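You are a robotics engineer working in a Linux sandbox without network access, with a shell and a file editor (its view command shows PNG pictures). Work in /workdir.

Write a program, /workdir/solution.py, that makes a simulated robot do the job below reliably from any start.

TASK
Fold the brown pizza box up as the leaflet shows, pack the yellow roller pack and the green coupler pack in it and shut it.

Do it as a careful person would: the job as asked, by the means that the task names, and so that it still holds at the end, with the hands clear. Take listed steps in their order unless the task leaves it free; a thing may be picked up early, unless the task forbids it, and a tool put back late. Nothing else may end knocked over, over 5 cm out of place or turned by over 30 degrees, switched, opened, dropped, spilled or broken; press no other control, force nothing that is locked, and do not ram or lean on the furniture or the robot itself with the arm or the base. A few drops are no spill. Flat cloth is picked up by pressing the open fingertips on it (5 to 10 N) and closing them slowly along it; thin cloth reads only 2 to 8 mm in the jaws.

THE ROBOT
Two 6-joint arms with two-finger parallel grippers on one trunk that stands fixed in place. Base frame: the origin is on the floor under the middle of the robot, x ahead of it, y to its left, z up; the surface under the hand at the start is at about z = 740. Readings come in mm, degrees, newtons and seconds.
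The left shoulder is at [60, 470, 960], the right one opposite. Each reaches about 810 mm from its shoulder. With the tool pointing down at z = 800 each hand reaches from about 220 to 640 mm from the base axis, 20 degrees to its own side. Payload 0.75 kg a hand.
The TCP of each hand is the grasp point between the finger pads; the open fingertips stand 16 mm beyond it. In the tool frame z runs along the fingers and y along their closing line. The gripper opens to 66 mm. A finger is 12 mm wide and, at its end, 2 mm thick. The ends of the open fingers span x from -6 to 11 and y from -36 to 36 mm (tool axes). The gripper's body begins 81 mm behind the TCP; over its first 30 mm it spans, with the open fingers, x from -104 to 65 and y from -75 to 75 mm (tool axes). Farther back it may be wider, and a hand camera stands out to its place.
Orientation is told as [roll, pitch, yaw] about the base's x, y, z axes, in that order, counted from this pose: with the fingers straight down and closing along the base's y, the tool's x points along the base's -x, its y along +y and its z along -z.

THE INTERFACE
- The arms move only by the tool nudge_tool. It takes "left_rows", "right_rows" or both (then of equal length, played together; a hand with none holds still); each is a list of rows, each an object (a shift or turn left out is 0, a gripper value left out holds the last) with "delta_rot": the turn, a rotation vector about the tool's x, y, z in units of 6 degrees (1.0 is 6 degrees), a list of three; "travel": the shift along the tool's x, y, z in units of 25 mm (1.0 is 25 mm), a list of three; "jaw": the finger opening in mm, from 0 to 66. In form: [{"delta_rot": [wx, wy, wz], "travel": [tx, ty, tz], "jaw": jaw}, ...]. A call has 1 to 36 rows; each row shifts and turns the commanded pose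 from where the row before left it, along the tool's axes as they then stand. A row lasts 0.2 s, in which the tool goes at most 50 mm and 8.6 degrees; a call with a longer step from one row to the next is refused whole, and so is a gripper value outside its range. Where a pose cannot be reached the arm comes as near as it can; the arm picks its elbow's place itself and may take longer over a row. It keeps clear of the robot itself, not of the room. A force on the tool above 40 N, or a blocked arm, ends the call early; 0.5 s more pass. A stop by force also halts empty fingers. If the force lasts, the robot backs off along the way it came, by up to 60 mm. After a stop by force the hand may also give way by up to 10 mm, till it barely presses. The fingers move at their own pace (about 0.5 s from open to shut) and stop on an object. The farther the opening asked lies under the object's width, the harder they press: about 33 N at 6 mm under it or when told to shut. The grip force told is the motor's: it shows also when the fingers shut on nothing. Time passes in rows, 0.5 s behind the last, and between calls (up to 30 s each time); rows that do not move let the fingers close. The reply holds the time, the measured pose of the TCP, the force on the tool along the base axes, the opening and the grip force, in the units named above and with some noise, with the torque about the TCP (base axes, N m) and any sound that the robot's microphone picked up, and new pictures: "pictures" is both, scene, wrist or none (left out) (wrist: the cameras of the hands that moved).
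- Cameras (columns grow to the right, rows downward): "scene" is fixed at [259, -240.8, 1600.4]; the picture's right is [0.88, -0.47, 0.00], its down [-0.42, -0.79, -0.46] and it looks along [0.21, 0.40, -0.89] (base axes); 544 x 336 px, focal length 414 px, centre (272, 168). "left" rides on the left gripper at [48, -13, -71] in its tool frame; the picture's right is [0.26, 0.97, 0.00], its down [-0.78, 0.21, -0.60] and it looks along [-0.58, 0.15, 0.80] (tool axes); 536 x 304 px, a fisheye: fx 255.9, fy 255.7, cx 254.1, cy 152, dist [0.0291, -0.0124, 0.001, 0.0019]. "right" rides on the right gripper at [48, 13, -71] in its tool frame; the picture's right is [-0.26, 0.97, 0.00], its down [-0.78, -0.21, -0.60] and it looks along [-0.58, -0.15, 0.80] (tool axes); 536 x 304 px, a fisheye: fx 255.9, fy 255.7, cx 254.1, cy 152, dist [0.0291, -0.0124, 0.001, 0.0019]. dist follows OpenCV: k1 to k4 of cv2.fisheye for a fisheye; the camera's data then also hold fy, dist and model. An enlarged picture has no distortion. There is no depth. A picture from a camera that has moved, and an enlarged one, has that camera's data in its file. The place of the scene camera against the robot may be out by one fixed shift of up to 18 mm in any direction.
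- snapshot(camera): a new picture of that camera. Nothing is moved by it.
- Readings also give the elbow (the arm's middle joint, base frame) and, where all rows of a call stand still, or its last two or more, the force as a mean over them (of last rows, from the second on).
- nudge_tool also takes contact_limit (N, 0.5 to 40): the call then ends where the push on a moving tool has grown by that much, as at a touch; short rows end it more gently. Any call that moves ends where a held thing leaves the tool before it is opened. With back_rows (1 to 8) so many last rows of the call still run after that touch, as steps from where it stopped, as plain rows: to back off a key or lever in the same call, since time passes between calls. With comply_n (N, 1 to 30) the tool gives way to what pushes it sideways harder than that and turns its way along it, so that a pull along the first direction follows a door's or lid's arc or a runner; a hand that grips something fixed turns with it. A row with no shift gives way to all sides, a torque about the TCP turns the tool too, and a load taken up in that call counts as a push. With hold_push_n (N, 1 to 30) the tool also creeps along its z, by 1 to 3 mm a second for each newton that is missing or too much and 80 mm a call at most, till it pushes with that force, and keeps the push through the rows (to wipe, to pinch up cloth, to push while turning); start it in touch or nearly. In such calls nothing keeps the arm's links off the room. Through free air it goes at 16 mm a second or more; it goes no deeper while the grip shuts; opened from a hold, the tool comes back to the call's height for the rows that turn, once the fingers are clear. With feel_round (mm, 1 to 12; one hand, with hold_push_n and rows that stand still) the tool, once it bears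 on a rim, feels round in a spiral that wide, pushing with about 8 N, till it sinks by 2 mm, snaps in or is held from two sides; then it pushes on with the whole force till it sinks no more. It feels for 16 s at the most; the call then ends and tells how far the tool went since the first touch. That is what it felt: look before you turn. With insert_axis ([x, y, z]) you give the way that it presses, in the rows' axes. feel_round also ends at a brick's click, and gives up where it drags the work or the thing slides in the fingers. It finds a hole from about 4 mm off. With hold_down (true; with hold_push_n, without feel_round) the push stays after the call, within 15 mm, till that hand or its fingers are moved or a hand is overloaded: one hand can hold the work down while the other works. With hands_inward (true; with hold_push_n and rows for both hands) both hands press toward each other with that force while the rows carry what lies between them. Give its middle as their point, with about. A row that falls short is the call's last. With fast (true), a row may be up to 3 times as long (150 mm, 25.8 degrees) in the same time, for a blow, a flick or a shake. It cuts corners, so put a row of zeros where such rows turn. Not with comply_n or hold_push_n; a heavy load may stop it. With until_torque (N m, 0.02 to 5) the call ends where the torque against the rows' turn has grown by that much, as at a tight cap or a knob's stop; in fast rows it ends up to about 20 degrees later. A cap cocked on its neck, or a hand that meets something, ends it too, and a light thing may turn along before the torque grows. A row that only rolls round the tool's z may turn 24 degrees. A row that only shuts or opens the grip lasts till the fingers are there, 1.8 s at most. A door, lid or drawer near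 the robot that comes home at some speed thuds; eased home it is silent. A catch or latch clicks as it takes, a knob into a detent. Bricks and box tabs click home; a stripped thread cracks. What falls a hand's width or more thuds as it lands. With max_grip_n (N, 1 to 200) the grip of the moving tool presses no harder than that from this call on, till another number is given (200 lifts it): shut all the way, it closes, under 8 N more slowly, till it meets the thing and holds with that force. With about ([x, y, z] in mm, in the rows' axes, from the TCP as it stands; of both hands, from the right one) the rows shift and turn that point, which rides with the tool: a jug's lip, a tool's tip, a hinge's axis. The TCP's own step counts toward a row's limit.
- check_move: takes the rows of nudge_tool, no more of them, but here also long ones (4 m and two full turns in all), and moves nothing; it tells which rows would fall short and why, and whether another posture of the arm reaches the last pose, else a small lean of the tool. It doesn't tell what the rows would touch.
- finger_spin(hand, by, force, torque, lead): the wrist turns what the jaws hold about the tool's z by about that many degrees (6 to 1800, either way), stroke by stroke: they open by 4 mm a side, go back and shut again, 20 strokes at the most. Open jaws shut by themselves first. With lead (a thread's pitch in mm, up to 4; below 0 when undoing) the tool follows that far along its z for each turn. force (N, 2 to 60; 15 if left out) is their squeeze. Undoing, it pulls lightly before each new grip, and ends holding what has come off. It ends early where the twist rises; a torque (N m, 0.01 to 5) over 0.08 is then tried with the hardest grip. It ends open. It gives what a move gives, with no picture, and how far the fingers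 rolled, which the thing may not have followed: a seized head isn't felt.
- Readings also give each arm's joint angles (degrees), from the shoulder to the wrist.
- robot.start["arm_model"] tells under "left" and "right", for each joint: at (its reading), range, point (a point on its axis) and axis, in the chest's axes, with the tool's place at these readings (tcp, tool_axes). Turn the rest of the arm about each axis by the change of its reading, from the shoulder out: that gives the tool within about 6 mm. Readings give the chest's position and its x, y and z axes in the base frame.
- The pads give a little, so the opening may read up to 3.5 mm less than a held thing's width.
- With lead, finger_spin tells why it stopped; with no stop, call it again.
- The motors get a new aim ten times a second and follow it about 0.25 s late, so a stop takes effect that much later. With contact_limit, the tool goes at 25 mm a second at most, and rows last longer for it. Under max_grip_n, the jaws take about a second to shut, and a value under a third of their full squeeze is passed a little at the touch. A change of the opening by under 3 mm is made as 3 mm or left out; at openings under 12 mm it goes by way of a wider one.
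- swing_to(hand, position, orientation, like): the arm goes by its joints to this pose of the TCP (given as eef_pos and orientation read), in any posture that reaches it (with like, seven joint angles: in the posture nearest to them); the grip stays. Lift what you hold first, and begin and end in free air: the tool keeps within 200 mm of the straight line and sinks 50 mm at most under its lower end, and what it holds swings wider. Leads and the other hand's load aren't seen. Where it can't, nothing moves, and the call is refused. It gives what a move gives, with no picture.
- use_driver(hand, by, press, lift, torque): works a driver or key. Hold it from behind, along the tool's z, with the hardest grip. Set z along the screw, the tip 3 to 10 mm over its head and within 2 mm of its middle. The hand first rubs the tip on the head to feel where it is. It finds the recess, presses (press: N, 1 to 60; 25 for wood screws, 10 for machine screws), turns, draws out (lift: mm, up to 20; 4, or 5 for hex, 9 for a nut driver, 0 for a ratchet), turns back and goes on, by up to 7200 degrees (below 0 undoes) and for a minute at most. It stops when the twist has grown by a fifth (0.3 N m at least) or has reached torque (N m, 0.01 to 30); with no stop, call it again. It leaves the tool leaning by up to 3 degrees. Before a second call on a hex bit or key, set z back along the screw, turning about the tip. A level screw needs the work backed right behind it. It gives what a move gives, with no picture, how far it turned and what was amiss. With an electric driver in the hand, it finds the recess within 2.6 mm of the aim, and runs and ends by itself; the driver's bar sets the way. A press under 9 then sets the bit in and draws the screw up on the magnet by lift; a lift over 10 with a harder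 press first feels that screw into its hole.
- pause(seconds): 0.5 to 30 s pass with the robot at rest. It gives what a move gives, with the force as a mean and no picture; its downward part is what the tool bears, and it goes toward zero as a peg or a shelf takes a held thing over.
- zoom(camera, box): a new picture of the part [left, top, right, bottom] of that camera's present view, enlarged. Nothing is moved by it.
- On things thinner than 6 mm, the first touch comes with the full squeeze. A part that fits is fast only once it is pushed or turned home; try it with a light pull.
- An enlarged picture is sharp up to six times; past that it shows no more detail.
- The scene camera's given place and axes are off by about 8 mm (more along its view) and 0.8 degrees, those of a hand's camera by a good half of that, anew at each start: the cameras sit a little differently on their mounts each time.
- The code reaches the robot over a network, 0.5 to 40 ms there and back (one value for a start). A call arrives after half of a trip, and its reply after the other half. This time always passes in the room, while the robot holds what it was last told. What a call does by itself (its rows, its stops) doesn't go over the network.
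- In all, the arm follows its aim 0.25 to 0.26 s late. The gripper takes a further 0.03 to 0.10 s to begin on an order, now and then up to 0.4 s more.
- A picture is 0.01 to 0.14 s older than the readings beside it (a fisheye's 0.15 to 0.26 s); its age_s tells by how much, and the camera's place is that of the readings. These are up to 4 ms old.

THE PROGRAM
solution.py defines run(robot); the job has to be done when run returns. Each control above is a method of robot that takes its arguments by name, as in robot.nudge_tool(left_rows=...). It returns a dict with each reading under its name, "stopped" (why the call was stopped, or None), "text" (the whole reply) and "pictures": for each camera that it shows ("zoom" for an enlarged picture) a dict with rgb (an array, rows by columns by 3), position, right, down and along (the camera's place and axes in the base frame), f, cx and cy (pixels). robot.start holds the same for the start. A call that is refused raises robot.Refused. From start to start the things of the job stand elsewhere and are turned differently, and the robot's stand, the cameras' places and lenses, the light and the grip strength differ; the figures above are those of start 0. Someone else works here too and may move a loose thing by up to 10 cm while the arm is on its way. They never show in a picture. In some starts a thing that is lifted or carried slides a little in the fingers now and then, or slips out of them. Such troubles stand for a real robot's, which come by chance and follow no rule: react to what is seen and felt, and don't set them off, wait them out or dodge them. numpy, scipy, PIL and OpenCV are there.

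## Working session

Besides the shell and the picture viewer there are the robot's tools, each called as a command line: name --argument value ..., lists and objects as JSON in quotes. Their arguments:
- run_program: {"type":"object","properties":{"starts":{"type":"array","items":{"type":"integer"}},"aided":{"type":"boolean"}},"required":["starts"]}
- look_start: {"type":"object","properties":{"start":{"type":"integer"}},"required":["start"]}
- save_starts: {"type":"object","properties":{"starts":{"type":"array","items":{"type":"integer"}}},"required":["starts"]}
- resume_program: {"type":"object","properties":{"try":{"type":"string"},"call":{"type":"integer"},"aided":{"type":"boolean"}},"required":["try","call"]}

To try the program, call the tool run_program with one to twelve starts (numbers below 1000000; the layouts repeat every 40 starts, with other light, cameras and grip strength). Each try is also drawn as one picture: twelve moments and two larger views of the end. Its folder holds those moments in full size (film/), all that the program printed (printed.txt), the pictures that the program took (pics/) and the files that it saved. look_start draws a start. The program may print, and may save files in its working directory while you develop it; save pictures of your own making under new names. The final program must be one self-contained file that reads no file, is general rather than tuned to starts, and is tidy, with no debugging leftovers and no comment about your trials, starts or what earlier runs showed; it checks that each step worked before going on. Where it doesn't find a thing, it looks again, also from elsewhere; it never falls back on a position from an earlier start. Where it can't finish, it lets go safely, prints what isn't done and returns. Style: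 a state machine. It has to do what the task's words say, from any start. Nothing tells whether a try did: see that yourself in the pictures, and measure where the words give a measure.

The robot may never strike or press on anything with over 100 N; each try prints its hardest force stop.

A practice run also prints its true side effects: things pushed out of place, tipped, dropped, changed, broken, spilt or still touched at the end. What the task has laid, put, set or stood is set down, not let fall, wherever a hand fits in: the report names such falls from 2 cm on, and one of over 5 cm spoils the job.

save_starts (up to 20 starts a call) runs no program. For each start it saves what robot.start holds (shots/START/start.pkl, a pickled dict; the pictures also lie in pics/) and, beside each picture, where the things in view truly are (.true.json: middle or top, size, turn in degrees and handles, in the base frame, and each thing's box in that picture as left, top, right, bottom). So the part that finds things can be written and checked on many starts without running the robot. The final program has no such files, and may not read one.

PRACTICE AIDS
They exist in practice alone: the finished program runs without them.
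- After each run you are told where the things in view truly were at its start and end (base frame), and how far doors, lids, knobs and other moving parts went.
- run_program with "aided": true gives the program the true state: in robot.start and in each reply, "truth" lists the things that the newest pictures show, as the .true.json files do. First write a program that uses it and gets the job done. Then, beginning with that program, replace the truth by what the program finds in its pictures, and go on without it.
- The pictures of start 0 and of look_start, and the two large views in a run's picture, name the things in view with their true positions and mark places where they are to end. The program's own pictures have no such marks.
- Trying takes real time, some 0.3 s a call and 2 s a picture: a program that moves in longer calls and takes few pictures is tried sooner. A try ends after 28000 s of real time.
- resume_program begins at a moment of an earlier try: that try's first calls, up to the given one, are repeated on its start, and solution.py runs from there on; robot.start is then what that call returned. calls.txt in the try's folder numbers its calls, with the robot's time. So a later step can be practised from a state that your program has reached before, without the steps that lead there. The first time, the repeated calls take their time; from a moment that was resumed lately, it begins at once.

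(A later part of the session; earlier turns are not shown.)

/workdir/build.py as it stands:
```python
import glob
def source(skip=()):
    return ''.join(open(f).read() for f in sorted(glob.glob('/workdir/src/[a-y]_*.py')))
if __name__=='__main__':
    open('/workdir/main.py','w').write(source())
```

resume_program --try "020_start6" --call 69 --aided true

```text
start 6: the program ran to its end; ended at 158 s after 37 calls; force stops 0; side effects: spares box is still touched; picture: runs/023_start6/film.png
truly, at the start (base frame, mm): brown pizza box middle [380.0, 126.0, 741.0], turned -5.0 degrees; yellow roller pack middle [556.0, -203.0, 757.0], turned 99.0 degrees; brown pizza box inside top [381.0, 128.0, 743.0], turned -5.0 degrees; green coupler pack middle [447.0, -221.0, 757.0], turned 99.0 degrees; brown pizza box back wall middle [390.0, 234.0, 741.0], turned to -0.0 degrees (shut 90.0, open 0.0); brown pizza box left back ear middle [272.0, 244.0, 741.0], turned to 0.0 degrees (shut 90.0, open 0.0); brown pizza box left side middle [263.0, 136.0, 741.0], turned to -0.0 degrees (shut 90.0, open 0.0); brown pizza box right back ear middle [507.0, 224.0, 741.0], turned to 0.0 degrees (shut 90.0, open 0.0); brown pizza box right side middle [498.0, 117.0, 741.0], turned to 0.0 degrees (shut 90.0, open 0.0); brown pizza box lid middle [398.0, 337.0, 741.0], turned to 0.0 degrees (shut 90.0, open 0.0); brown pizza box front wall middle [371.0, 19.0, 741.0], turned to -0.0 degrees (shut 90.0, open 0.0); brown pizza box left lid wing middle [291.0, 349.0, 741.0], turned to 0.0 degrees (shut 90.0, open 0.0); brown pizza box left front ear middle [254.0, 29.0, 741.0], turned to -0.0 degrees (shut 90.0, open 0.0); brown pizza box right lid wing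 middle [506.0, 331.0, 741.0], turned to 0.0 degrees (shut 90.0, open 0.0); brown pizza box wall top middle [369.0, -11.0, 741.0], turned to -0.0 degrees (shut 90.0, open 0.0); brown pizza box right front ear middle [489.0, 9.0, 741.0], turned to -0.0 degrees (shut 90.0, open 0.0)
truly, at the end (base frame, mm): brown pizza box middle [398.0, 128.0, 741.0], turned -1.0 degrees; yellow roller pack middle [556.0, -203.0, 757.0], turned 99.0 degrees; brown pizza box inside top [398.0, 130.0, 743.0], turned -1.0 degrees; green coupler pack middle [447.0, -221.0, 757.0], turned 99.0 degrees; brown pizza box front wall middle [397.0, 20.0, 742.0], turned to 0.0 degrees (shut 90.0, open 0.0); brown pizza box left side middle [280.0, 130.0, 742.0], turned to 0.0 degrees (shut 90.0, open 0.0); brown pizza box right side middle [516.0, 127.0, 742.0], turned to 0.0 degrees (shut 90.0, open 0.0); brown pizza box wall top middle [397.0, -10.0, 742.0], turned to 0.0 degrees (shut 90.0, open 0.0); brown pizza box left front ear middle [279.0, 22.0, 742.0], turned to 0.0 degrees (shut 90.0, open 0.0); brown pizza box right back ear middle [518.0, 235.0, 742.0], turned to 0.0 degrees (shut 90.0, open 0.0); brown pizza box inner wall middle [396.0, -39.0, 742.0], turned to 0.0 degrees (shut 90.0, open 0.0); brown pizza box back wall middle [400.0, 237.0, 741.0], turned to 0.0 degrees (shut 90.0, open 0.0); brown pizza box right front ear middle [515.0, 19.0, 742.0], turned to 0.0 degrees (shut 90.0, open 0.0); brown pizza box left back ear middle [282.0, 237.0, 742.0], turned to 0.1 degrees (shut 90.0, open 0.0); brown pizza box right lid wing middle [508.0, 342.0, 742.0], turned to 0.0 degrees (shut 90.0, open 0.0); brown pizza box lid middle [401.0, 340.0, 741.0], turned to -0.0 degrees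 (shut 90.0, open 0.0)
truly, parts that move: brown pizza box back wall turns from 90 (shut) to 0 (open) degrees: -0 at the start, -0 to -0 on the way, 0 at the end; brown pizza box left back ear turns from 90 (shut) to 0 (open) degrees: 0 at the start, 0 to 0.1 on the way, 0.1 at the end; brown pizza box left side turns from 90 (shut) to 0 (open) degrees: -0 at the start, -0 to -0 on the way, 0 at the end; brown pizza box right back ear turns from 90 (shut) to 0 (open) degrees: 0 at the start, 0 to 0 on the way, 0 at the end; brown pizza box right side turns from 90 (shut) to 0 (open) degrees: 0 at the start, 0 to 11.2 on the way, 0 at the end; brown pizza box lid turns from 90 (shut) to 0 (open) degrees: 0 at the start, 0 to 0 on the way, -0 at the end; brown pizza box front wall turns from 90 (shut) to 0 (open) degrees: -0 at the start, -0 to 0.1 on the way, 0 at the end; brown pizza box left lid wing turns from 90 (shut) to 0 (open) degrees: 0 at the start, 0 to 0 on the way, 0 at the end
```

```bash
cd /workdir && cat $(ls -d runs/* | tail -1)/log.txt
```

```text
MARK held 74 t 128.5
   down [59.6  0.2] roll -5.2 F [-2.1  0.2 11.8] [400.6 127.6  -1.7] 
   edge [49.7 -0.9] roll -6.7 F [ 24.9 -10.5   1.2] [398.8 128.4  -0.8] 
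   6 [48.  -1.1] roll -6.9 F [ 8.1 -3.9 -6.1] [398.2 128.4  -0.8] far wall=3
   12 [47.9  2.5] roll -6.8 F [18.7 -8.2 -6.8] [398.2 128.6  -0.8] far wall=7
   18 [48.   7.6] roll -6.8 F [21.6 -9.3 -8.3] [398.2 128.8  -0.7] far wall=11
   25 [37.2 14.2] roll -7.3 F [ 15.9 -10.8  -4.8] [398.2 128.8  -0.7] 
   40 [29.6 21. ] roll -7.2 F [ 15.5 -10.7  -4.6] [398.2 128.6  -0.8] 
   60 [15.6 28.3] roll -7.1 F [ 15.2 -10.3  -4.6] [398.2 128.4  -0.8] 
   90 [-10.2  34.7] roll -6.9 F [13.8 -9.4 -4.7] [398.2 128.4  -0.8] 
   115 [-15.8  35.5] roll -5.2 F [12.5 -8.7 -4.4] [398.2 128.4  -0.8] 
   135 [-26.4  28. ] roll -5.2 F [11.3 -8.5 -3.3] [398.2 128.4  -0.8] 
   back [21.9 38.1] roll -4.9 F [-11.2   7.    1.9] [398.2 128.4  -0.8] 
106 look [399.3 125.7  -1.3] err [ 1.1 -2.7 -0.5] fit 194 far wall=45±0.6 | 
MARK far 106 t 158.1
```

```bash
cd /workdir; ls; wc -l src/*.py lab.py solution.py; cat src/a_geom.py src/b_arm.py
```

```text
__pycache__
build.py
cal6.pkl
cal6b.pkl
dev.py
fitlib.py
kin.py
lab.py
main.py
mont.py
pics
runs
shots
solution.py
src
start0
t1.py
t2.py
t3.py
t4.py
t5.py
t6.py
t7.py
t8.py
util.py
view
   80 src/a_geom.py
  231 src/b_arm.py
  130 src/c_card.py
  231 src/d_see.py
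  139 src/e_sight.py
  101 src/f_moves.py
   52 src/g_job.py
   78 lab.py
   28 solution.py
 1070 total
"""Fold a pizza box from its flat blank, pack two packs in it and shut the lid.

Units are mm, degrees and newtons; poses are 4 x 4 matrices. The box frame lies on the table under the
middle of the box's floor, with x toward the far side wall and y toward the lid.
"""
import cv2
import numpy as np
from scipy.optimize import least_squares
from scipy.spatial.transform import Rotation

RAD = np.pi / 180
TABLE = 740.0
X, Y, Z = np.eye(3)


class Failure(Exception):
    """A step that cannot be finished."""


# ---------------------------------------------------------------- geometry

def sin(angle):
    return np.sin(angle * RAD)


def cos(angle):
    return np.cos(angle * RAD)


def unit(v):
    return v / (np.linalg.norm(v, axis=-1, keepdims=True) + 1e-12)


def shift(x=0.0, y=0.0, z=0.0):
    pose = np.eye(4)
    pose[:3, 3] = x, y, z
    return pose


def turn(axis, angle):
    """Rotation about a unit axis through the origin."""
    x, y, z = axis
    cross = np.array([[0, -z, y], [z, 0, -x], [-y, x, 0]])
    pose = np.eye(4)
    pose[:3, :3] += sin(angle) * cross + (1 - cos(angle)) * cross @ cross
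    return pose


def twist(v):
    """Pose from a shift and a rotation vector."""
    return shift(*v[:3]) @ turn(unit(v[3:]), np.linalg.norm(v[3:]))


def untwist(pose):
    return np.r_[pose[:3, 3], Rotation.from_matrix(pose[:3, :3]).as_rotvec() / RAD]


def invert(pose):
    return np.linalg.inv(pose)


def apply(pose, points):
    return np.asarray(points, float) @ pose[:3, :3].T + pose[:3, 3]


def blend(a, b, share):
    return a @ twist(share * untwist(invert(a) @ b))


def steps(a, b, size):
    """Values from a to b, both included, at most size apart."""
    return np.linspace(a, b, 1 + max(1, int(np.ceil(abs(b - a) / size))))


DOWN = np.diag([-1.0, 1.0, -1.0, 1.0])


def leaning(toward, lean, yaw):
    """A tool that points down, yawed, with its top leant toward a compass direction."""
    return turn((-sin(toward), cos(toward), 0), lean) @ turn(Z, yaw) @ DOWN


# ---------------------------------------------------------------- arms

UPPER_ARM = np.array([59.55, 0.0, 300.0])
FOREARM, HAND = 300.0, 199.7
FLANGE = turn(Y, 90)
LOWEST = np.array([-170, -100, 6, -170, 10, -170])
HIGHEST = np.array([170, 68, 175, 170, 122, 170])
STIFFNESS = np.array([130, 265, 227, 30, 37, 10]) * RAD * 1000    # N mm for a degree
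FRICTION = np.array([0.15, 0.66, 0.37, 0.2, 0.19, 0.12])          # how far a moving joint trails its command
PLAY = 0.28 * FRICTION                                            # how far a link trails its motor
SAG = np.array([0, -0.9, -0.37, 0, 0, 0])
OPEN = 66.0
TIP_X, TIP_Z, TIP_HALF = 4.2, 16.0, 5.8                           # the fingers' ends in the tool frame


def tip(y=0.0):
    """The middle of a finger's end, y from the tool's axis."""
    return np.array([TIP_X, y, TIP_Z])


def tool_at(point, attitude, y=0.0):
    """The tool pose with this attitude that puts tip(y) at a point."""
    return shift(*point) @ attitude @ shift(*-tip(y))


class Arm:
    """One arm, moved in true joint angles: its calibration, sag, friction and load are fed forward."""

    def __init__(self, link, name):
        self.link, self.name = link, name
        self.side = 1 if name == "right" else -1
        self.shoulder = np.array([60.0, -470.0 * self.side, 960.0])
        self.offset = np.zeros(6)       # true joint angles less the readings
        self.camera = invert(self.reading()) @ View(link.state["pictures"][name]).told
        self.mount = np.zeros(6)        # twist of the camera from that told place
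        self.blind = None               # pixels of the camera that the open fingers hide
        self.trim = SAG.copy()
        self.drag = np.zeros(6)         # sense of each joint's last motion
        self.load = np.zeros(6)
        self.jaw = OPEN
        self.command = self.reading()
        self.aim = self.inverse(self.command)

    def chain(self, q):
        """The frames of the six joints and of the tool."""
        s = self.side
        frames = [shift(*self.shoulder) @ turn(Z, s * q[0])]
        for step in (turn(Y, q[1]), shift(*UPPER_ARM) @ turn(Y, q[2] - 90), shift(FOREARM) @ turn(X, s * q[3]),
                     turn(Y, q[4]), turn(X, s * q[5]), shift(HAND) @ FLANGE):
            frames.append(frames[-1] @ step)
        return frames

    def forward(self, q):
        return self.chain(q)[-1]

    def inverse(self, pose):
        """Joint angles for a tool pose, or None beyond the arm's length."""
        wrist = apply(pose, -HAND * Z) - self.shoulder
        upper, span = np.linalg.norm(UPPER_ARM), np.linalg.norm(wrist)
        if span >= upper + FOREARM:
            return None
        crook = np.arctan2(UPPER_ARM[0], UPPER_ARM[2]) / RAD
        rise = np.arccos((upper ** 2 + span ** 2 - FOREARM ** 2) / (2 * upper * span)) / RAD
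        bend = np.arccos((upper ** 2 + FOREARM ** 2 - span ** 2) / (2 * upper * FOREARM)) / RAD
        waist = np.arctan2(wrist[1], wrist[0]) / RAD
        lift = np.arccos(wrist[2] / span) / RAD - rise - crook
        elbow = 180 - bend + crook
        m = (turn(Z, waist) @ turn(Y, lift + elbow - 90)).T @ pose @ FLANGE.T
        return np.array([self.side * waist, lift, elbow, self.side * np.arctan2(m[1, 0], -m[2, 0]) / RAD,
                         np.arccos(np.clip(m[0, 0], -1, 1)) / RAD, self.side * np.arctan2(m[0, 1], m[0, 2]) / RAD])

    def solve(self, pose):
        """Like inverse, but None also where a joint would be near its end or the arm nearly straight."""
        q = self.inverse(pose)
        if q is None:
            return None
        read = q - self.offset
        return q if (read > LOWEST).all() and (read < HIGHEST).all() and q[2] > 24 else None

    def torques(self, q, wrench):
        """Joint torques for a force and a moment about the TCP."""
        frames = self.chain(q)
        axes = np.array([f[:3, k] for f, k in zip(frames, (2, 1, 1, 0, 1, 0))])
        axes[[0, 3, 5]] *= self.side
        levers = frames[-1][:3, 3] - np.array([f[:3, 3] for f in frames[:6]])
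        return np.cross(axes, levers) @ wrench[:3] + axes @ wrench[3:]

    def reading(self):
        roll, pitch, yaw = self.link.state[self.name + "_orientation"]
        return shift(*self.link.state[self.name + "_eef_pos"]) @ turn(Z, yaw) @ turn(Y, pitch) @ turn(X, roll) @ DOWN

    def joints(self):
        """The true joint angles, from the readings."""
        read = self.inverse(self.reading())
        effort = (self.inverse(self.command) - read - SAG) / FRICTION
        return read + self.offset - PLAY * np.clip(effort, -1, 1)

    def pose(self):
        return self.forward(self.joints())

    def eye(self, pose):
        return pose @ self.camera @ twist(self.mount)

    def rest_pose(self):
        return shift(self.shoulder[0] + 230, self.shoulder[1], TABLE + 270) @ DOWN

    def goal(self):
        return self.forward(self.aim)

    def gap(self):
        return self.link.state[self.name + "_finger_gap"]

    def force(self):
        return np.array(self.link.state[self.name + "_contact_force"])

    def anchor(self, pose):
        """Swing to a pose as it is read, which makes the commanded pose known."""
        angles = Rotation.from_matrix((pose @ DOWN)[:3, :3]).as_euler("xyz", degrees=True)
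        self.link.call("swing_to", hand=self.name, position=pose[:3, 3].tolist(), orientation=angles.tolist())
        self.command, self.trim, self.drag, self.load = pose, SAG.copy(), np.zeros(6), np.zeros(6)
        self.aim = self.joints()

    def send(self, targets, **options):
        """Command a list of (joint readings, opening), a row each; steps too long for a row are split."""
        rows, poses, pose = [], [], self.command
        for q, jaw in targets:
            start, end = pose, self.forward(q)
            step = untwist(invert(start) @ end)
            count = int(max(np.linalg.norm(step[:3]) / 48, np.linalg.norm(step[3:]) / 8.4)) + 1
            for k in range(1, count + 1):
                before, pose = pose, blend(start, end, k / count)
                step = untwist(invert(before) @ pose)
                rows.append({"travel": (step[:3] / 25).tolist(), "delta_rot": (step[3:] / 6).tolist(),
                             "jaw": float(np.clip(jaw, 0, OPEN))})
                poses.append(pose)
        for first in range(0, len(rows), 36):
            reply = self.link.call("nudge_tool", **{self.name + "_rows": rows[first:first + 36]}, **options)
            self.command, self.jaw = poses[first:first + 36][-1], rows[first:first + 36][-1]["jaw"]
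            if reply["stopped"]:
                self.command = self.reading()
                self.aim, self.load = self.joints(), np.zeros(6)
                return False
        return True

    def feed(self, q):
        return q - self.offset + self.trim + (FRICTION + PLAY) * self.drag + self.torques(q, self.load) / STIFFNESS

    def follow(self, path, push=(0, 0, 0), at=0.0, rest=0, **options):
        """Play a list of (true joint angles, opening), pushing with a force at tip(at) all the while."""
        targets, start = [], self.load
        for k, (q, jaw) in enumerate(path):
            motion = q - self.aim
            if abs(motion).max() > 1e-3:
                self.drag = np.tanh(motion / max(0.02, 0.06 * abs(motion).max()))
            wrench = np.r_[push, np.cross(self.forward(q)[:3, :3] @ tip(at), push)]
            self.load = start + (wrench - start) * min(1.0, (k + 1) / min(2, len(path)))
            self.aim = q
            targets.append((self.feed(q), jaw))
        return self.send(targets + targets[-1:] * rest, **options)

    def move(self, way, mm=10.0, degrees=4.0, **options):
        """Go along straight lines through poses, or (pose, opening) pairs, so far in a row."""
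        path, pose, jaw = [], self.goal(), self.jaw
        for item in way if isinstance(way, list) else [way]:
            end, end_jaw = item if isinstance(item, tuple) else (item, jaw)
            step = untwist(invert(pose) @ end)
            count = int(max(np.linalg.norm(step[:3]) / mm, np.linalg.norm(step[3:]) / degrees) - 1e-3) + 1
            for share in np.arange(1, count + 1) / count:
                q = self.inverse(blend(pose, end, share))
                if q is None:
                    raise Failure(f"the {self.name} hand cannot reach far enough")
                path.append((q, jaw + share * (end_jaw - jaw)))
            pose, jaw = end, end_jaw
        return self.follow(path, **options)

    def grip(self, jaw, rows=3, **options):
        return self.send([(self.inverse(self.command), jaw)] * rows, **options)

    def settle(self, tolerance=1.0, tries=2):
        """Trim away what is left between the aim and the measured pose, in free air."""
        for _ in range(tries):
            error = self.aim - self.joints()
            miss = untwist(invert(self.pose()) @ self.goal())
            if np.linalg.norm(miss[:3]) < tolerance and np.linalg.norm(miss[3:]) < 0.4 * tolerance:
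                return
            sense = np.where(abs(error) > 0.06, np.sign(error), self.drag)
            onward = sense * self.drag > 0.5
            self.trim += np.where(onward | (abs(self.drag) < 0.5), 0.8, 0.5) * error
            self.drag = np.where(onward, sense, 0.8 * sense)
            self.send([(self.feed(self.aim), self.jaw)])

    def raised(self, q, height):
        """The joints with the tool lifted to a height over the table, drawn in where the arm is too short."""
        pose = self.forward(q)
        if pose[2, 3] >= TABLE + height:
            return q
        pose[2, 3] = TABLE + height
        while self.inverse(pose) is None or self.inverse(pose)[2] < 24:
            pose[:2, 3] += 3 * unit(self.shoulder[:2] - pose[:2, 3])
        return self.inverse(pose)

    def travel(self, pose, jaw=OPEN, height=110.0):
        """Go up, across by the joints and down to a pose."""
        end = self.inverse(pose)
        if end is None:
            raise Failure(f"the {self.name} hand cannot reach far enough")
        up, over = self.raised(self.aim, height), self.raised(end, height)
        path = []
        for a, b, opening, floor in ((self.aim, up, self.jaw, 0), (up, over, jaw, height), (over, end, jaw, 0)):
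            first, last = self.forward(a), self.forward(b)
            count = int(np.ceil(max(abs(b - a).max() / 7.5, np.linalg.norm((last - first)[:3, 3]) / 30) - 1e-3))
            for share in np.arange(1, count + 1) / max(count, 1):
                q = self.raised(a + share * (b - a), floor) if floor else self.inverse(blend(first, last, share))
                path.append((q, opening))
        if not self.follow(path or [(end, jaw)], rest=1):
            raise Failure(f"the {self.name} arm was stopped on its way")


class Link:
    """The robot's controls and its latest readings."""

    def __init__(self, robot):
        self.robot, self.state = robot, robot.start

    def call(self, control, **arguments):
        reply = getattr(self.robot, control)(**arguments)
        if "left_eef_pos" in reply:
            self.state = reply
        return reply
```

```bash
cd /workdir; cat src/c_card.py src/f_moves.py src/g_job.py
```

```text
# ---------------------------------------------------------------- the blank

CARD = 3.0
SIDE, FRONT, EAR, WING, LID, FLAP = 91.5, 81.6, 78.15, 86.9, 134.7, 288.0     # creases, from the floor's middle
TOP, INNER, INNER_EDGE = 134.6, 141.3, 193.0
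WALL, EAR_LENGTH, WING_WIDTH, FLAP_LENGTH = 53.4, 60.3, 45.4, 45.6
SIDES = (("far", 1), ("near", -1))


def mirrored(half):
    return half + [(-x, y) for x, y in reversed(half)]


def blank():
    """name: (parent, the crease's outward direction, its distance, the outline as it lies flat)."""
    panels = {
        "floor": (None, None, 0, mirrored([(SIDE, -FRONT), (SIDE, FRONT)])),
        "front": ("floor", -Y, FRONT, mirrored([(92.7, -FRONT), (92.7, -TOP)])),
        "top": ("front", -Y, TOP, mirrored([(89.2, -TOP), (88.9, -INNER)])),
        "inner": ("top", -Y, INNER, mirrored([(88.9, -INNER), (86.1, -193), (68, -193), (66, -195.9),
                                              (34.5, -195.9), (32.5, -193)])),
        "back": ("floor", Y, FRONT, mirrored([(92.7, FRONT), (92.7, LID)])),
        "lid": ("back", Y, LID, mirrored([(87.4, LID), (87.4, FLAP)])),
        "flap": ("lid", Y, FLAP, mirrored([(82.7, FLAP), (70.7, 333.6)])),
    }
    wall = [(SIDE, -EAR), (144.9, -EAR), (144.9, EAR), (SIDE, EAR)]
    ear = [(94.7, EAR), (142.9, EAR), (143, 118.3), (132.9, 138.5), (94.7, 138.5)]
    wing = [(WING, 141.1), (96.3, 143.3), (105.7, 149.6), (114.9, 159.8), (123.7, 173.7), (132.4, 191),
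            (132.3, 264.4), (WING, 282.2)]
    for side, s in SIDES:
        panels[side + " wall"] = ("floor", s * X, SIDE, [(s * x, y) for x, y in wall])
        panels[side + " wing"] = ("lid", s * X, WING, [(s * x, y) for x, y in wing])
        for end, e in (("front", -1), ("back", 1)):
            panels[f"{side} {end} ear"] = (side + " wall", e * Y, EAR, [(s * x, e * y) for x, y in ear])
    return panels


PANELS = blank()
CREASES = list(PANELS)[1:]
OUTLINES = [np.array(panel[3], np.float32) for panel in PANELS.values()]


def rim_samples():
    """Points along the panels' outlines: the panel's number, the point and the outward direction."""
    owners, points, outward = [], [], []
    for number, outline in enumerate(OUTLINES):
        sense = np.sign(cv2.contourArea(outline, oriented=True))
        for a, b in zip(outline, np.roll(outline, -1, axis=0)):
            length = np.linalg.norm(b - a)
            count = int((length - 2) / 6)
            for k in range(count):
                owners.append(number)
                points.append([*(a + unit(b - a) * (2 + (k + 0.5) / count * (length - 4))), 0])
                outward.append(sense * np.cross([*unit(b - a), 0], Z))
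    return np.array(owners), np.array(points), np.array(outward)


def fine_outline(outline):
    """An outline with corners every 20 mm, so that it stays true in a fisheye."""
    pairs = zip(outline, np.roll(outline, -1, axis=0))
    points = np.vstack([np.linspace(a, b, int(np.linalg.norm(b - a) / 20) + 1, endpoint=False) for a, b in pairs])
    return np.c_[points, np.zeros(len(points))]


def panel_mask(outline):
    """A panel drawn at two pixels a millimetre, with the origin at pixel (400, 400)."""
    return cv2.fillPoly(np.zeros((1100, 800), np.uint8), [np.round(outline * 2 + 400).astype(np.int32)], 1) > 0


RIM_OWNER, RIM_POINT, RIM_OUTWARD = rim_samples()
FINE_OUTLINES = [fine_outline(outline) for outline in OUTLINES]
PANEL_MASKS = [panel_mask(outline) for outline in OUTLINES]


class Box:
    """Where the blank lies and how far each crease is folded."""

    NAMES = ["x", "y", "yaw"] + CREASES

    def __init__(self, values=None):
        self.values = np.zeros(len(self.NAMES)) if values is None else np.array(values, float)

    def __getitem__(self, name):
        return self.values[self.NAMES.index(name)]

    def __setitem__(self, name, value):
        self.values[self.NAMES.index(name)] = value

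    def placed(self, x, y, yaw):
        return Box([x, y, yaw, *self.values[3:]])

    def frame(self):
        return shift(self["x"], self["y"], TABLE) @ turn(Z, self["yaw"])

    def panels(self):
        """For each panel, the pose that takes its flat outline to the middle of its thickness."""
        poses = {"floor": self.frame() @ shift(z=CARD / 2)}
        for name, angle in zip(CREASES, self.values[3:]):
            parent, outward, distance, _ = PANELS[name]
            fold = turn((outward[1], -outward[0], 0), angle)
            fold[:3, 3] = distance * (outward - fold[:3, :3] @ outward)
            poses[name] = poses[parent] @ fold
        return np.array(list(poses.values()))

    def outlines(self):
        return [apply(pose, outline) for pose, outline in zip(self.panels(), FINE_OUTLINES)]

    def rim(self, eye):
        """The rim samples on the faces that are turned toward an eye, and their outward directions."""
        poses = self.panels()
        facing = np.sign(np.einsum("ij,ij->i", eye - poses[:, :3, 3], poses[:, :3, 2]))
        local = RIM_POINT + np.outer(facing[RIM_OWNER], Z * CARD / 2)
        turns = poses[RIM_OWNER, :3, :3]
        return (np.einsum("nij,nj->ni", turns, local) + poses[RIM_OWNER, :3, 3],
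                np.einsum("nij,nj->ni", turns, RIM_OUTWARD))

    def first_hit(self, eye, points):
        """How far behind each point the ray from an eye first meets another panel than the point's own."""
        length = np.linalg.norm(points - eye, axis=1)
        nearest = np.full(len(points), np.inf)
        for number, (pose, mask) in enumerate(zip(self.panels(), PANEL_MASKS)):
            start = apply(invert(pose), eye)
            rays = (points - eye) @ pose[:3, :3]
            share = (np.sign(start[2]) * CARD / 2 - start[2]) / (rays[:, 2] + 1e-9)
            cell = np.clip((start[:2] + share[:, None] * rays[:, :2]) * 2 + 400.5, 0, [799, 1099]).astype(int)
            hit = mask[cell[:, 1], cell[:, 0]] & (share > 0) & (RIM_OWNER != number)
            nearest[hit] = np.minimum(nearest[hit], (share[hit] - 1) * length[hit])
        return nearest


# ---------------------------------------------------------------- hand moves, in the box frame

TAPER = 5.0         # the slope of a finger's pad against the tool's axis
ROLL = 40.0         # how far the hand rolls over a pressed fingertip
PRESS = 17.0
BODY = np.array([(x, s * y, z) for s in (-1, 1) for x, y, z in (
    (20, 75, -81), (-20, 75, -81), (65, 30, -68), (-104, 25, -81), (20, 75, -115), (-20, 75, -115), (-104, 25, -115),
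    (25, 60, -45), (-22, 60, -45), (12, 45, -10), (-10, 45, -10), (4, 36, 16), (40, 40, -190), (-40, 40, -190))], float)


def standing(point, attitude, y=0.0):
    """The tool pose in which the lower corner of tip(y) is at the height of a point, and its middle over it."""
    return tool_at(np.asarray(point) + Z * TIP_HALF * abs(attitude[2, 0]), attitude, y)


class Straddle:
    """Open fingers across a crease that lies on the table.

    The inner fingertip presses the card down, inset from the crease; the outer pad takes the panel's edge
    along as the hand rolls over the inner tip and the jaws close.
    """

    def __init__(self, crease, width, along, lean, flip):
        _, self.outward, self.distance, _ = PANELS[crease]
        self.crease, self.width, self.flip = crease, width, flip
        self.axis = np.cross(self.outward, Z)
        self.origin = self.distance * self.outward + along * abs(self.axis)
        self.attitude = turn(self.outward, lean) @ turn(Z, np.arctan2(-self.outward[0], self.outward[1]) / RAD + 90 * (1 - flip)) @ DOWN

    def pose(self, inset, gap, roll, height=0.0):
        point = self.origin - inset * self.outward + (CARD + height + 2 * sin(max(roll, 0))) * Z
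        return standing(point, turn(self.axis, roll) @ self.attitude, -self.flip * gap / 2)

    def inset(self, angle):
        return min(OPEN - 5.5 - self.width * cos(angle), self.width + 3, 8 + angle / 2 + max(0, angle - 30))

    def edge(self, inset, angle):
        """The panel's outer corner as seen from the inner fingertip: outward and up."""
        return np.array([inset + self.width * cos(angle) + CARD / 2 * sin(angle),
                         self.width * sin(angle) - CARD / 2 * (1 + cos(angle))])

    def gap(self, inset, angle, roll):
        """The opening at which the outer finger touches the panel."""
        out, up = self.edge(inset, angle)
        if angle - roll < 90 - TAPER:
            return out * cos(roll) + up * sin(roll) - np.tan(TAPER * RAD) * (up * cos(roll) - out * sin(roll))
        return (inset * sin(angle) + CARD / 2 * (1 + cos(angle))) / sin(angle - roll)

    def stroke(self, start, most):
        """The inset and the (angle, roll) pairs of a stroke from an angle, as far as the hand can take the panel."""
        inset, level = self.inset(start), -np.arcsin(CARD / OPEN) / RAD
        out, up = self.edge(inset, start)
        caught = up * cos(level) - out * sin(level)
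        rolled = start + 15
        while rolled < 115:
            out, up = self.edge(inset, rolled)
            if up * cos(ROLL) - out * sin(ROLL) > caught:
                break
            rolled += 1
        end = rolled
        while rolled - ROLL > 45 and end < most:
            out, up = self.edge(inset, end + 1)
            if out + (up - CARD) * np.tan((ROLL + TAPER) * RAD) < 3:
                break
            end += 1
        angles = steps(start, min(end, most), 4.0)
        return inset, [(angle, np.interp(angle, (start, rolled), (level, ROLL))) for angle in angles]

    def key_poses(self):
        return [self.pose(8, OPEN, -3), self.pose(8, OPEN, -3, 70), self.pose(8, 60, ROLL), self.pose(30, 20, ROLL),
                self.pose(self.width + 3, 20, ROLL), self.pose(self.width + 3, OPEN, ROLL)]


class Prop:
    """Both open fingertips pressed on flat card, to hold it or to slide it."""

    def __init__(self, x, y, heading, lean):
        self.point = np.array([x, y, CARD])
        self.attitude = turn(Z, heading) @ turn(Y, lean) @ DOWN

    def pose(self, height=0.0):
        return standing(self.point + height * Z, self.attitude)

    def key_poses(self):
        return [self.pose(), self.pose(70)]


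def strain(arm, poses):
    """How awkward a series of tool poses is for an arm; infinite where it cannot take one of them."""
    worst, before = 0.0, None
    for pose in poses:
        q, body = arm.solve(pose), apply(pose, BODY)
        if q is None or q[4] < 20 or ((body[:, 0] < 190) & (body[:, 2] < 870)).any():
            return np.inf
        if before is not None and abs(q - before).max() > 120:
            return np.inf
        worst = max(worst, max(0, 45 - q[2]) + max(0, 35 - q[4]) + max(0, abs(q[5]) - 140) + 2 * max(0, q[2] - 145))
        before = q
    return worst


# ---------------------------------------------------------------- the job

def note(*words):
    pass


def set_angle(most):
    """The angle that a crease keeps after it was held at another for a while."""
    return max(0.0, 0.63 * most - 4.5)


class Job:
    def __init__(self, robot):
        self.link = Link(robot)
        self.left, self.right = self.arms = [Arm(self.link, name) for name in ("left", "right")]
        self.sight = Sight(self.link, self.arms)
        self.box = None

    def best(self, arm, moves, box=None):
        """The least awkward of some moves, each given with a cost of its own, or None."""
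        frame = (box or self.box).frame()
        rated = [(cost + strain(arm, [frame @ pose for pose in move.key_poses()]), k) for k, (cost, move) in enumerate(moves)]
        cost, k = min(rated)
        return moves[k][1] if np.isfinite(cost) else None

    def look(self, spreads, hands=(), around=None):
        """Bring the model of the box up to date."""
        points = np.vstack(self.box.outlines())
        views = [self.sight.close_up(points, 8)] + [self.sight.from_hand(arm) for arm in hands]
        self.box, fitting = self.sight.track(self.box, {"x": 3.0, "y": 3.0, "yaw": 2.0, **spreads}, views)
        note("look", self, views, fitting)

    def press(self, arm, prop, push=PRESS):
        frame = self.box.frame()
        arm.travel(frame @ prop.pose(12))
        arm.settle()
        arm.move(frame @ prop.pose(1), mm=4)
        arm.move(frame @ prop.pose(1), push=-push * Z, rest=1)

    def lift_off(self, arm, height=20.0):
        arm.move(arm.goal())
        arm.move(shift(z=height) @ arm.goal(), mm=7)

    def slide(self, arm, prop, target):
        self.press(arm, prop, 12)
        way = [Box(self.box.values + share * (target.values - self.box.values)).frame() @ prop.pose(1) for share in steps(0, 1, 0.25)[1:]]
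        arm.move(way, mm=8, degrees=2.5, push=-12 * Z, rest=1)
        self.lift_off(arm, 50)
        self.box = target
```

```bash
cd /workdir; cat lab.py solution.py
```

```text
"""development wrapper: logging, truth, checkpoints"""
import sys, os, pickle, time, traceback, glob
sys.path.insert(0,'/workdir')
import numpy as np, cv2
import build
open('/workdir/main.py','w').write(build.source()) if open('/workdir/main.py').read()!=build.source() else None
import main as M
np.set_printoptions(precision=1,suppress=True,linewidth=220)
F=None
def log(*a):
    global F
    if F is None: F=open('log.txt','w')
    print(*[round(float(x),1) if isinstance(x,(float,np.floating)) else x for x in a],file=F,flush=True)
def short(n):
    n=n.replace('brown pizza box','').strip().replace('left','near').replace('right','far').replace(' side',' wall').replace('lid wing','wing')
    return {'':'box','front wall':'front','wall top':'top','inner wall':'inner','back wall':'back','lid flap':'flap'}.get(n,n)
class Spy:
    def __init__(s,robot,n=0):
        s.r=robot; s.start=robot.start; s.Refused=robot.Refused; s.n=n; s.T={}; s.fresh={}; s.time=robot.start.get('time',0); s.note(robot.start); s.pics=0
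    def note(s,r):
        if r.get('truth'):
            s.fresh={short(t['name']):t for t in r['truth']}; s.T.update(s.fresh)
        s.time=r.get('time',s.time)
    def __getattr__(s,name):
        f=getattr(s.r,name)
        def g(**k):
            r=f(**k); s.n+=1; s.note(r)
            extra=[l for l in r['text'].split('\n') if l and not l.startswith(('left_','right_','chest','time','left joints','right joints','stops so far'))]
            if extra and name not in('zoom','snapshot'): log('  !',s.n,name,' | '.join(extra)[:260])
            return r
        return g
    def box(s):
        b=M.Box(); t=s.T['box']; nom={'near wall':(-91.5,0),'far wall':(91.5,0),'back':(0,81.6),'front':(0,-81.6)}
        nm=[k for k in nom if k in s.fresh]
        A=np.array([(0,0)]+[nom[k] for k in nm],float); B=np.array([t['centre'][:2]]+[s.fresh[k]['pivot'][:2] for k in nm])
        yaw=np.angle(np.sum(((B-B.mean(0))@[1,1j])*((A-A.mean(0))@[1,1j]).conj()))/M.RAD if len(nm)>1 else t['yaw']
        b.values[:2]=B.mean(0)-M.turn(M.Z,yaw)[:2,:2]@A.mean(0); b['yaw']=yaw
        for k in M.CREASES:
            if k in s.T: b[k]=s.T[k]['now']
        return b
    def angles(s): return ' '.join(f"{k}={s.T[k]['now']:.0f}" for k in M.CREASES if k in s.T and abs(s.T[k]['now'])>0.7)+(f" tilt={s.T['box']['tilt']}" if s.T.get('box',{}).get('tilt') else '')
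def mark(job,name):
    spy=job.link.robot; job.link.robot=None; st=job.link.state; job.link.state={k:v for k,v in st.items() if k!='pictures'}
    pickle.dump(dict(job=job,n=spy.n,T=spy.T,start={k:v for k,v in spy.start.items()}),open(f'mark_{name}.pkl','wb'))
    job.link.robot=spy; job.link.state=st; log('MARK',name,spy.n,'t',spy.time)
def restore(robot,run,name):
    d=pickle.load(open(glob.glob(f'/workdir/runs/{run}_*/mark_{name}.pkl')[0],'rb')); job=d['job']
    spy=Spy(robot,d['n']); spy.T={**d['T'],**spy.T}; spy.start=d['start']; job.link.robot=spy
    if 'left_eef_pos' in robot.start: job.link.state=robot.start
    return job
def overlay(view,box,name=None,pose=None):
    im=np.ascontiguousarray(view.rgb[...,::-1].astype(np.uint8))
    for o in box.outlines():
        cv2.polylines(im,[np.round(np.clip(view.project(o,pose)-0.5,-2000,2000)*16).astype(np.int32)],True,(255,80,0),1,cv2.LINE_AA,4)
    if name: cv2.imwrite(name+'.png',im)
    return im
def guard(f,*a):
    try: f(*a)
    except Exception: log(traceback.format_exc()); print('FAILED',traceback.format_exc()[-300:])
CNT=[0]
def note(tag,job,*a):
    spy=job.link.robot
    if tag=='look':
        views,fit=a; CNT[0]+=1
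        for k,v in enumerate(views): overlay(v,job.box,f'ov{spy.n:03d}_{k}')
        est=' '.join(f"{k}={job.box[k]:.0f}±{d:.1f}" for k,d in job.sight.doubts.items() if k in M.CREASES)
        if 'box' in spy.T: tb=spy.box(); log(spy.n,'look',job.box.values[:3],'err',job.box.values[:3]-tb.values[:3],'fit',fit,est,'|',spy.angles())
        else: log(spy.n,'look',job.box.values[:3],'fit',fit,est)
        return
    if a and isinstance(a[0],M.Arm):
        arm=a[0]; P=M.invert(job.box.frame())@arm.pose(); g=arm.gap(); rest=[x for x in a[1:] if not hasattr(x,'key_poses')]
        if PEEK[0]: job.sight.close_up(M.apply(arm.pose(),[[0,0,0]]),45)
        log(spy.n,tag,M.apply(P,M.tip(-g/2)),M.apply(P,M.tip(g/2)),'gap',g,'F',job.box.frame()[:3,:3].T@arm.force(),*rest,'|',spy.angles() if PEEK[0] else '')
    else: log(spy.n,tag,*a)
PEEK=[False]
M.note=note
def rejob(j):
    job=M.Job.__new__(M.Job); job.__dict__.update(j.__dict__); job.left,job.right=job.arms; return job
import sys; sys.path.insert(0,'/workdir')
from lab import *
from main import *
def run(robot): guard(body,robot)
def lift(job,arm,crease,W,along,lean,flip,outward,distance,N,top,tell,roll=-5.0,watch=None):
    spy=job.link.robot; f=job.box.frame(); axis=np.cross(outward,Z); origin=distance*outward+along*abs(axis)
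    att=turn(axis,roll)@turn(outward,lean)@turn(Z,np.arctan2(-outward[0],outward[1])/RAD+90*(1-flip))@DOWN
    at=flip*33; u=f[:3,:3]@outward
    def pose(a,z): return f@M.standing(origin+a*outward+z*Z,att,at)
    def arc(th):
        if th<=95:
            over=14*np.clip((th-25)/45,0,1); return pose(W*cos(th)+1.5*sin(th)-over*0.16,1.5+W*sin(th)-1.5*cos(th)-over)
        r=W-14; return pose(r*cos(th)+1.5*sin(th),1.5+r*sin(th)-1.5*cos(th))
    def st(t):
        job.sight.close_up(apply(arm.pose(),[[0,0,0]]),60); A=apply(invert(f)@arm.pose(),tip(at))
        log('  ',t,np.array([A@outward-distance,A[2]-TIP_HALF*abs(att[2,0])]),'roll',np.arcsin(flip*arm.pose()[2,1])/RAD,'F',f[:3,:3].T@arm.force(),spy.box().values[:3],spy.angles())
    arm.travel(pose(W+6,10)); arm.settle(); arm.move(pose(W+6,0),mm=4); arm.move(pose(W+6,0),push=-7*Z,at=at,rest=1); st('down')
    arm.move(pose(W,0),mm=2,push=-7*Z-(N+4)*u,at=at,rest=2); st('edge')
    th=0
    for t in tell:
        arm.move([arc(a) for a in steps(th,t,3 if t<40 else 5)[1:]],mm=6,push=-N*u*(t<95),at=at); th=t; st(t)
    return arc,pose,st
def body(robot):
    job=rejob(restore(robot,'020','slid')); L,R=job.arms; spy=job.link.robot
    job.press(R,M.Prop(-25,-30,-115,38),20); mark(job,'held')
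    arc,pose,st=lift(job,L,'far wall',WALL,35,0,1,X,SIDE,4,135,(6,12,18,25,40,60,90,115,135))
    job.link.call('pause',seconds=5); L.move([arc(a) for a in (120,105,90,75,65)],mm=10); st('back')
    L.move(pose(30,75),mm=10); job.box['far wall']=80; job.look({'far wall':8},[L]); mark(job,'far')
```

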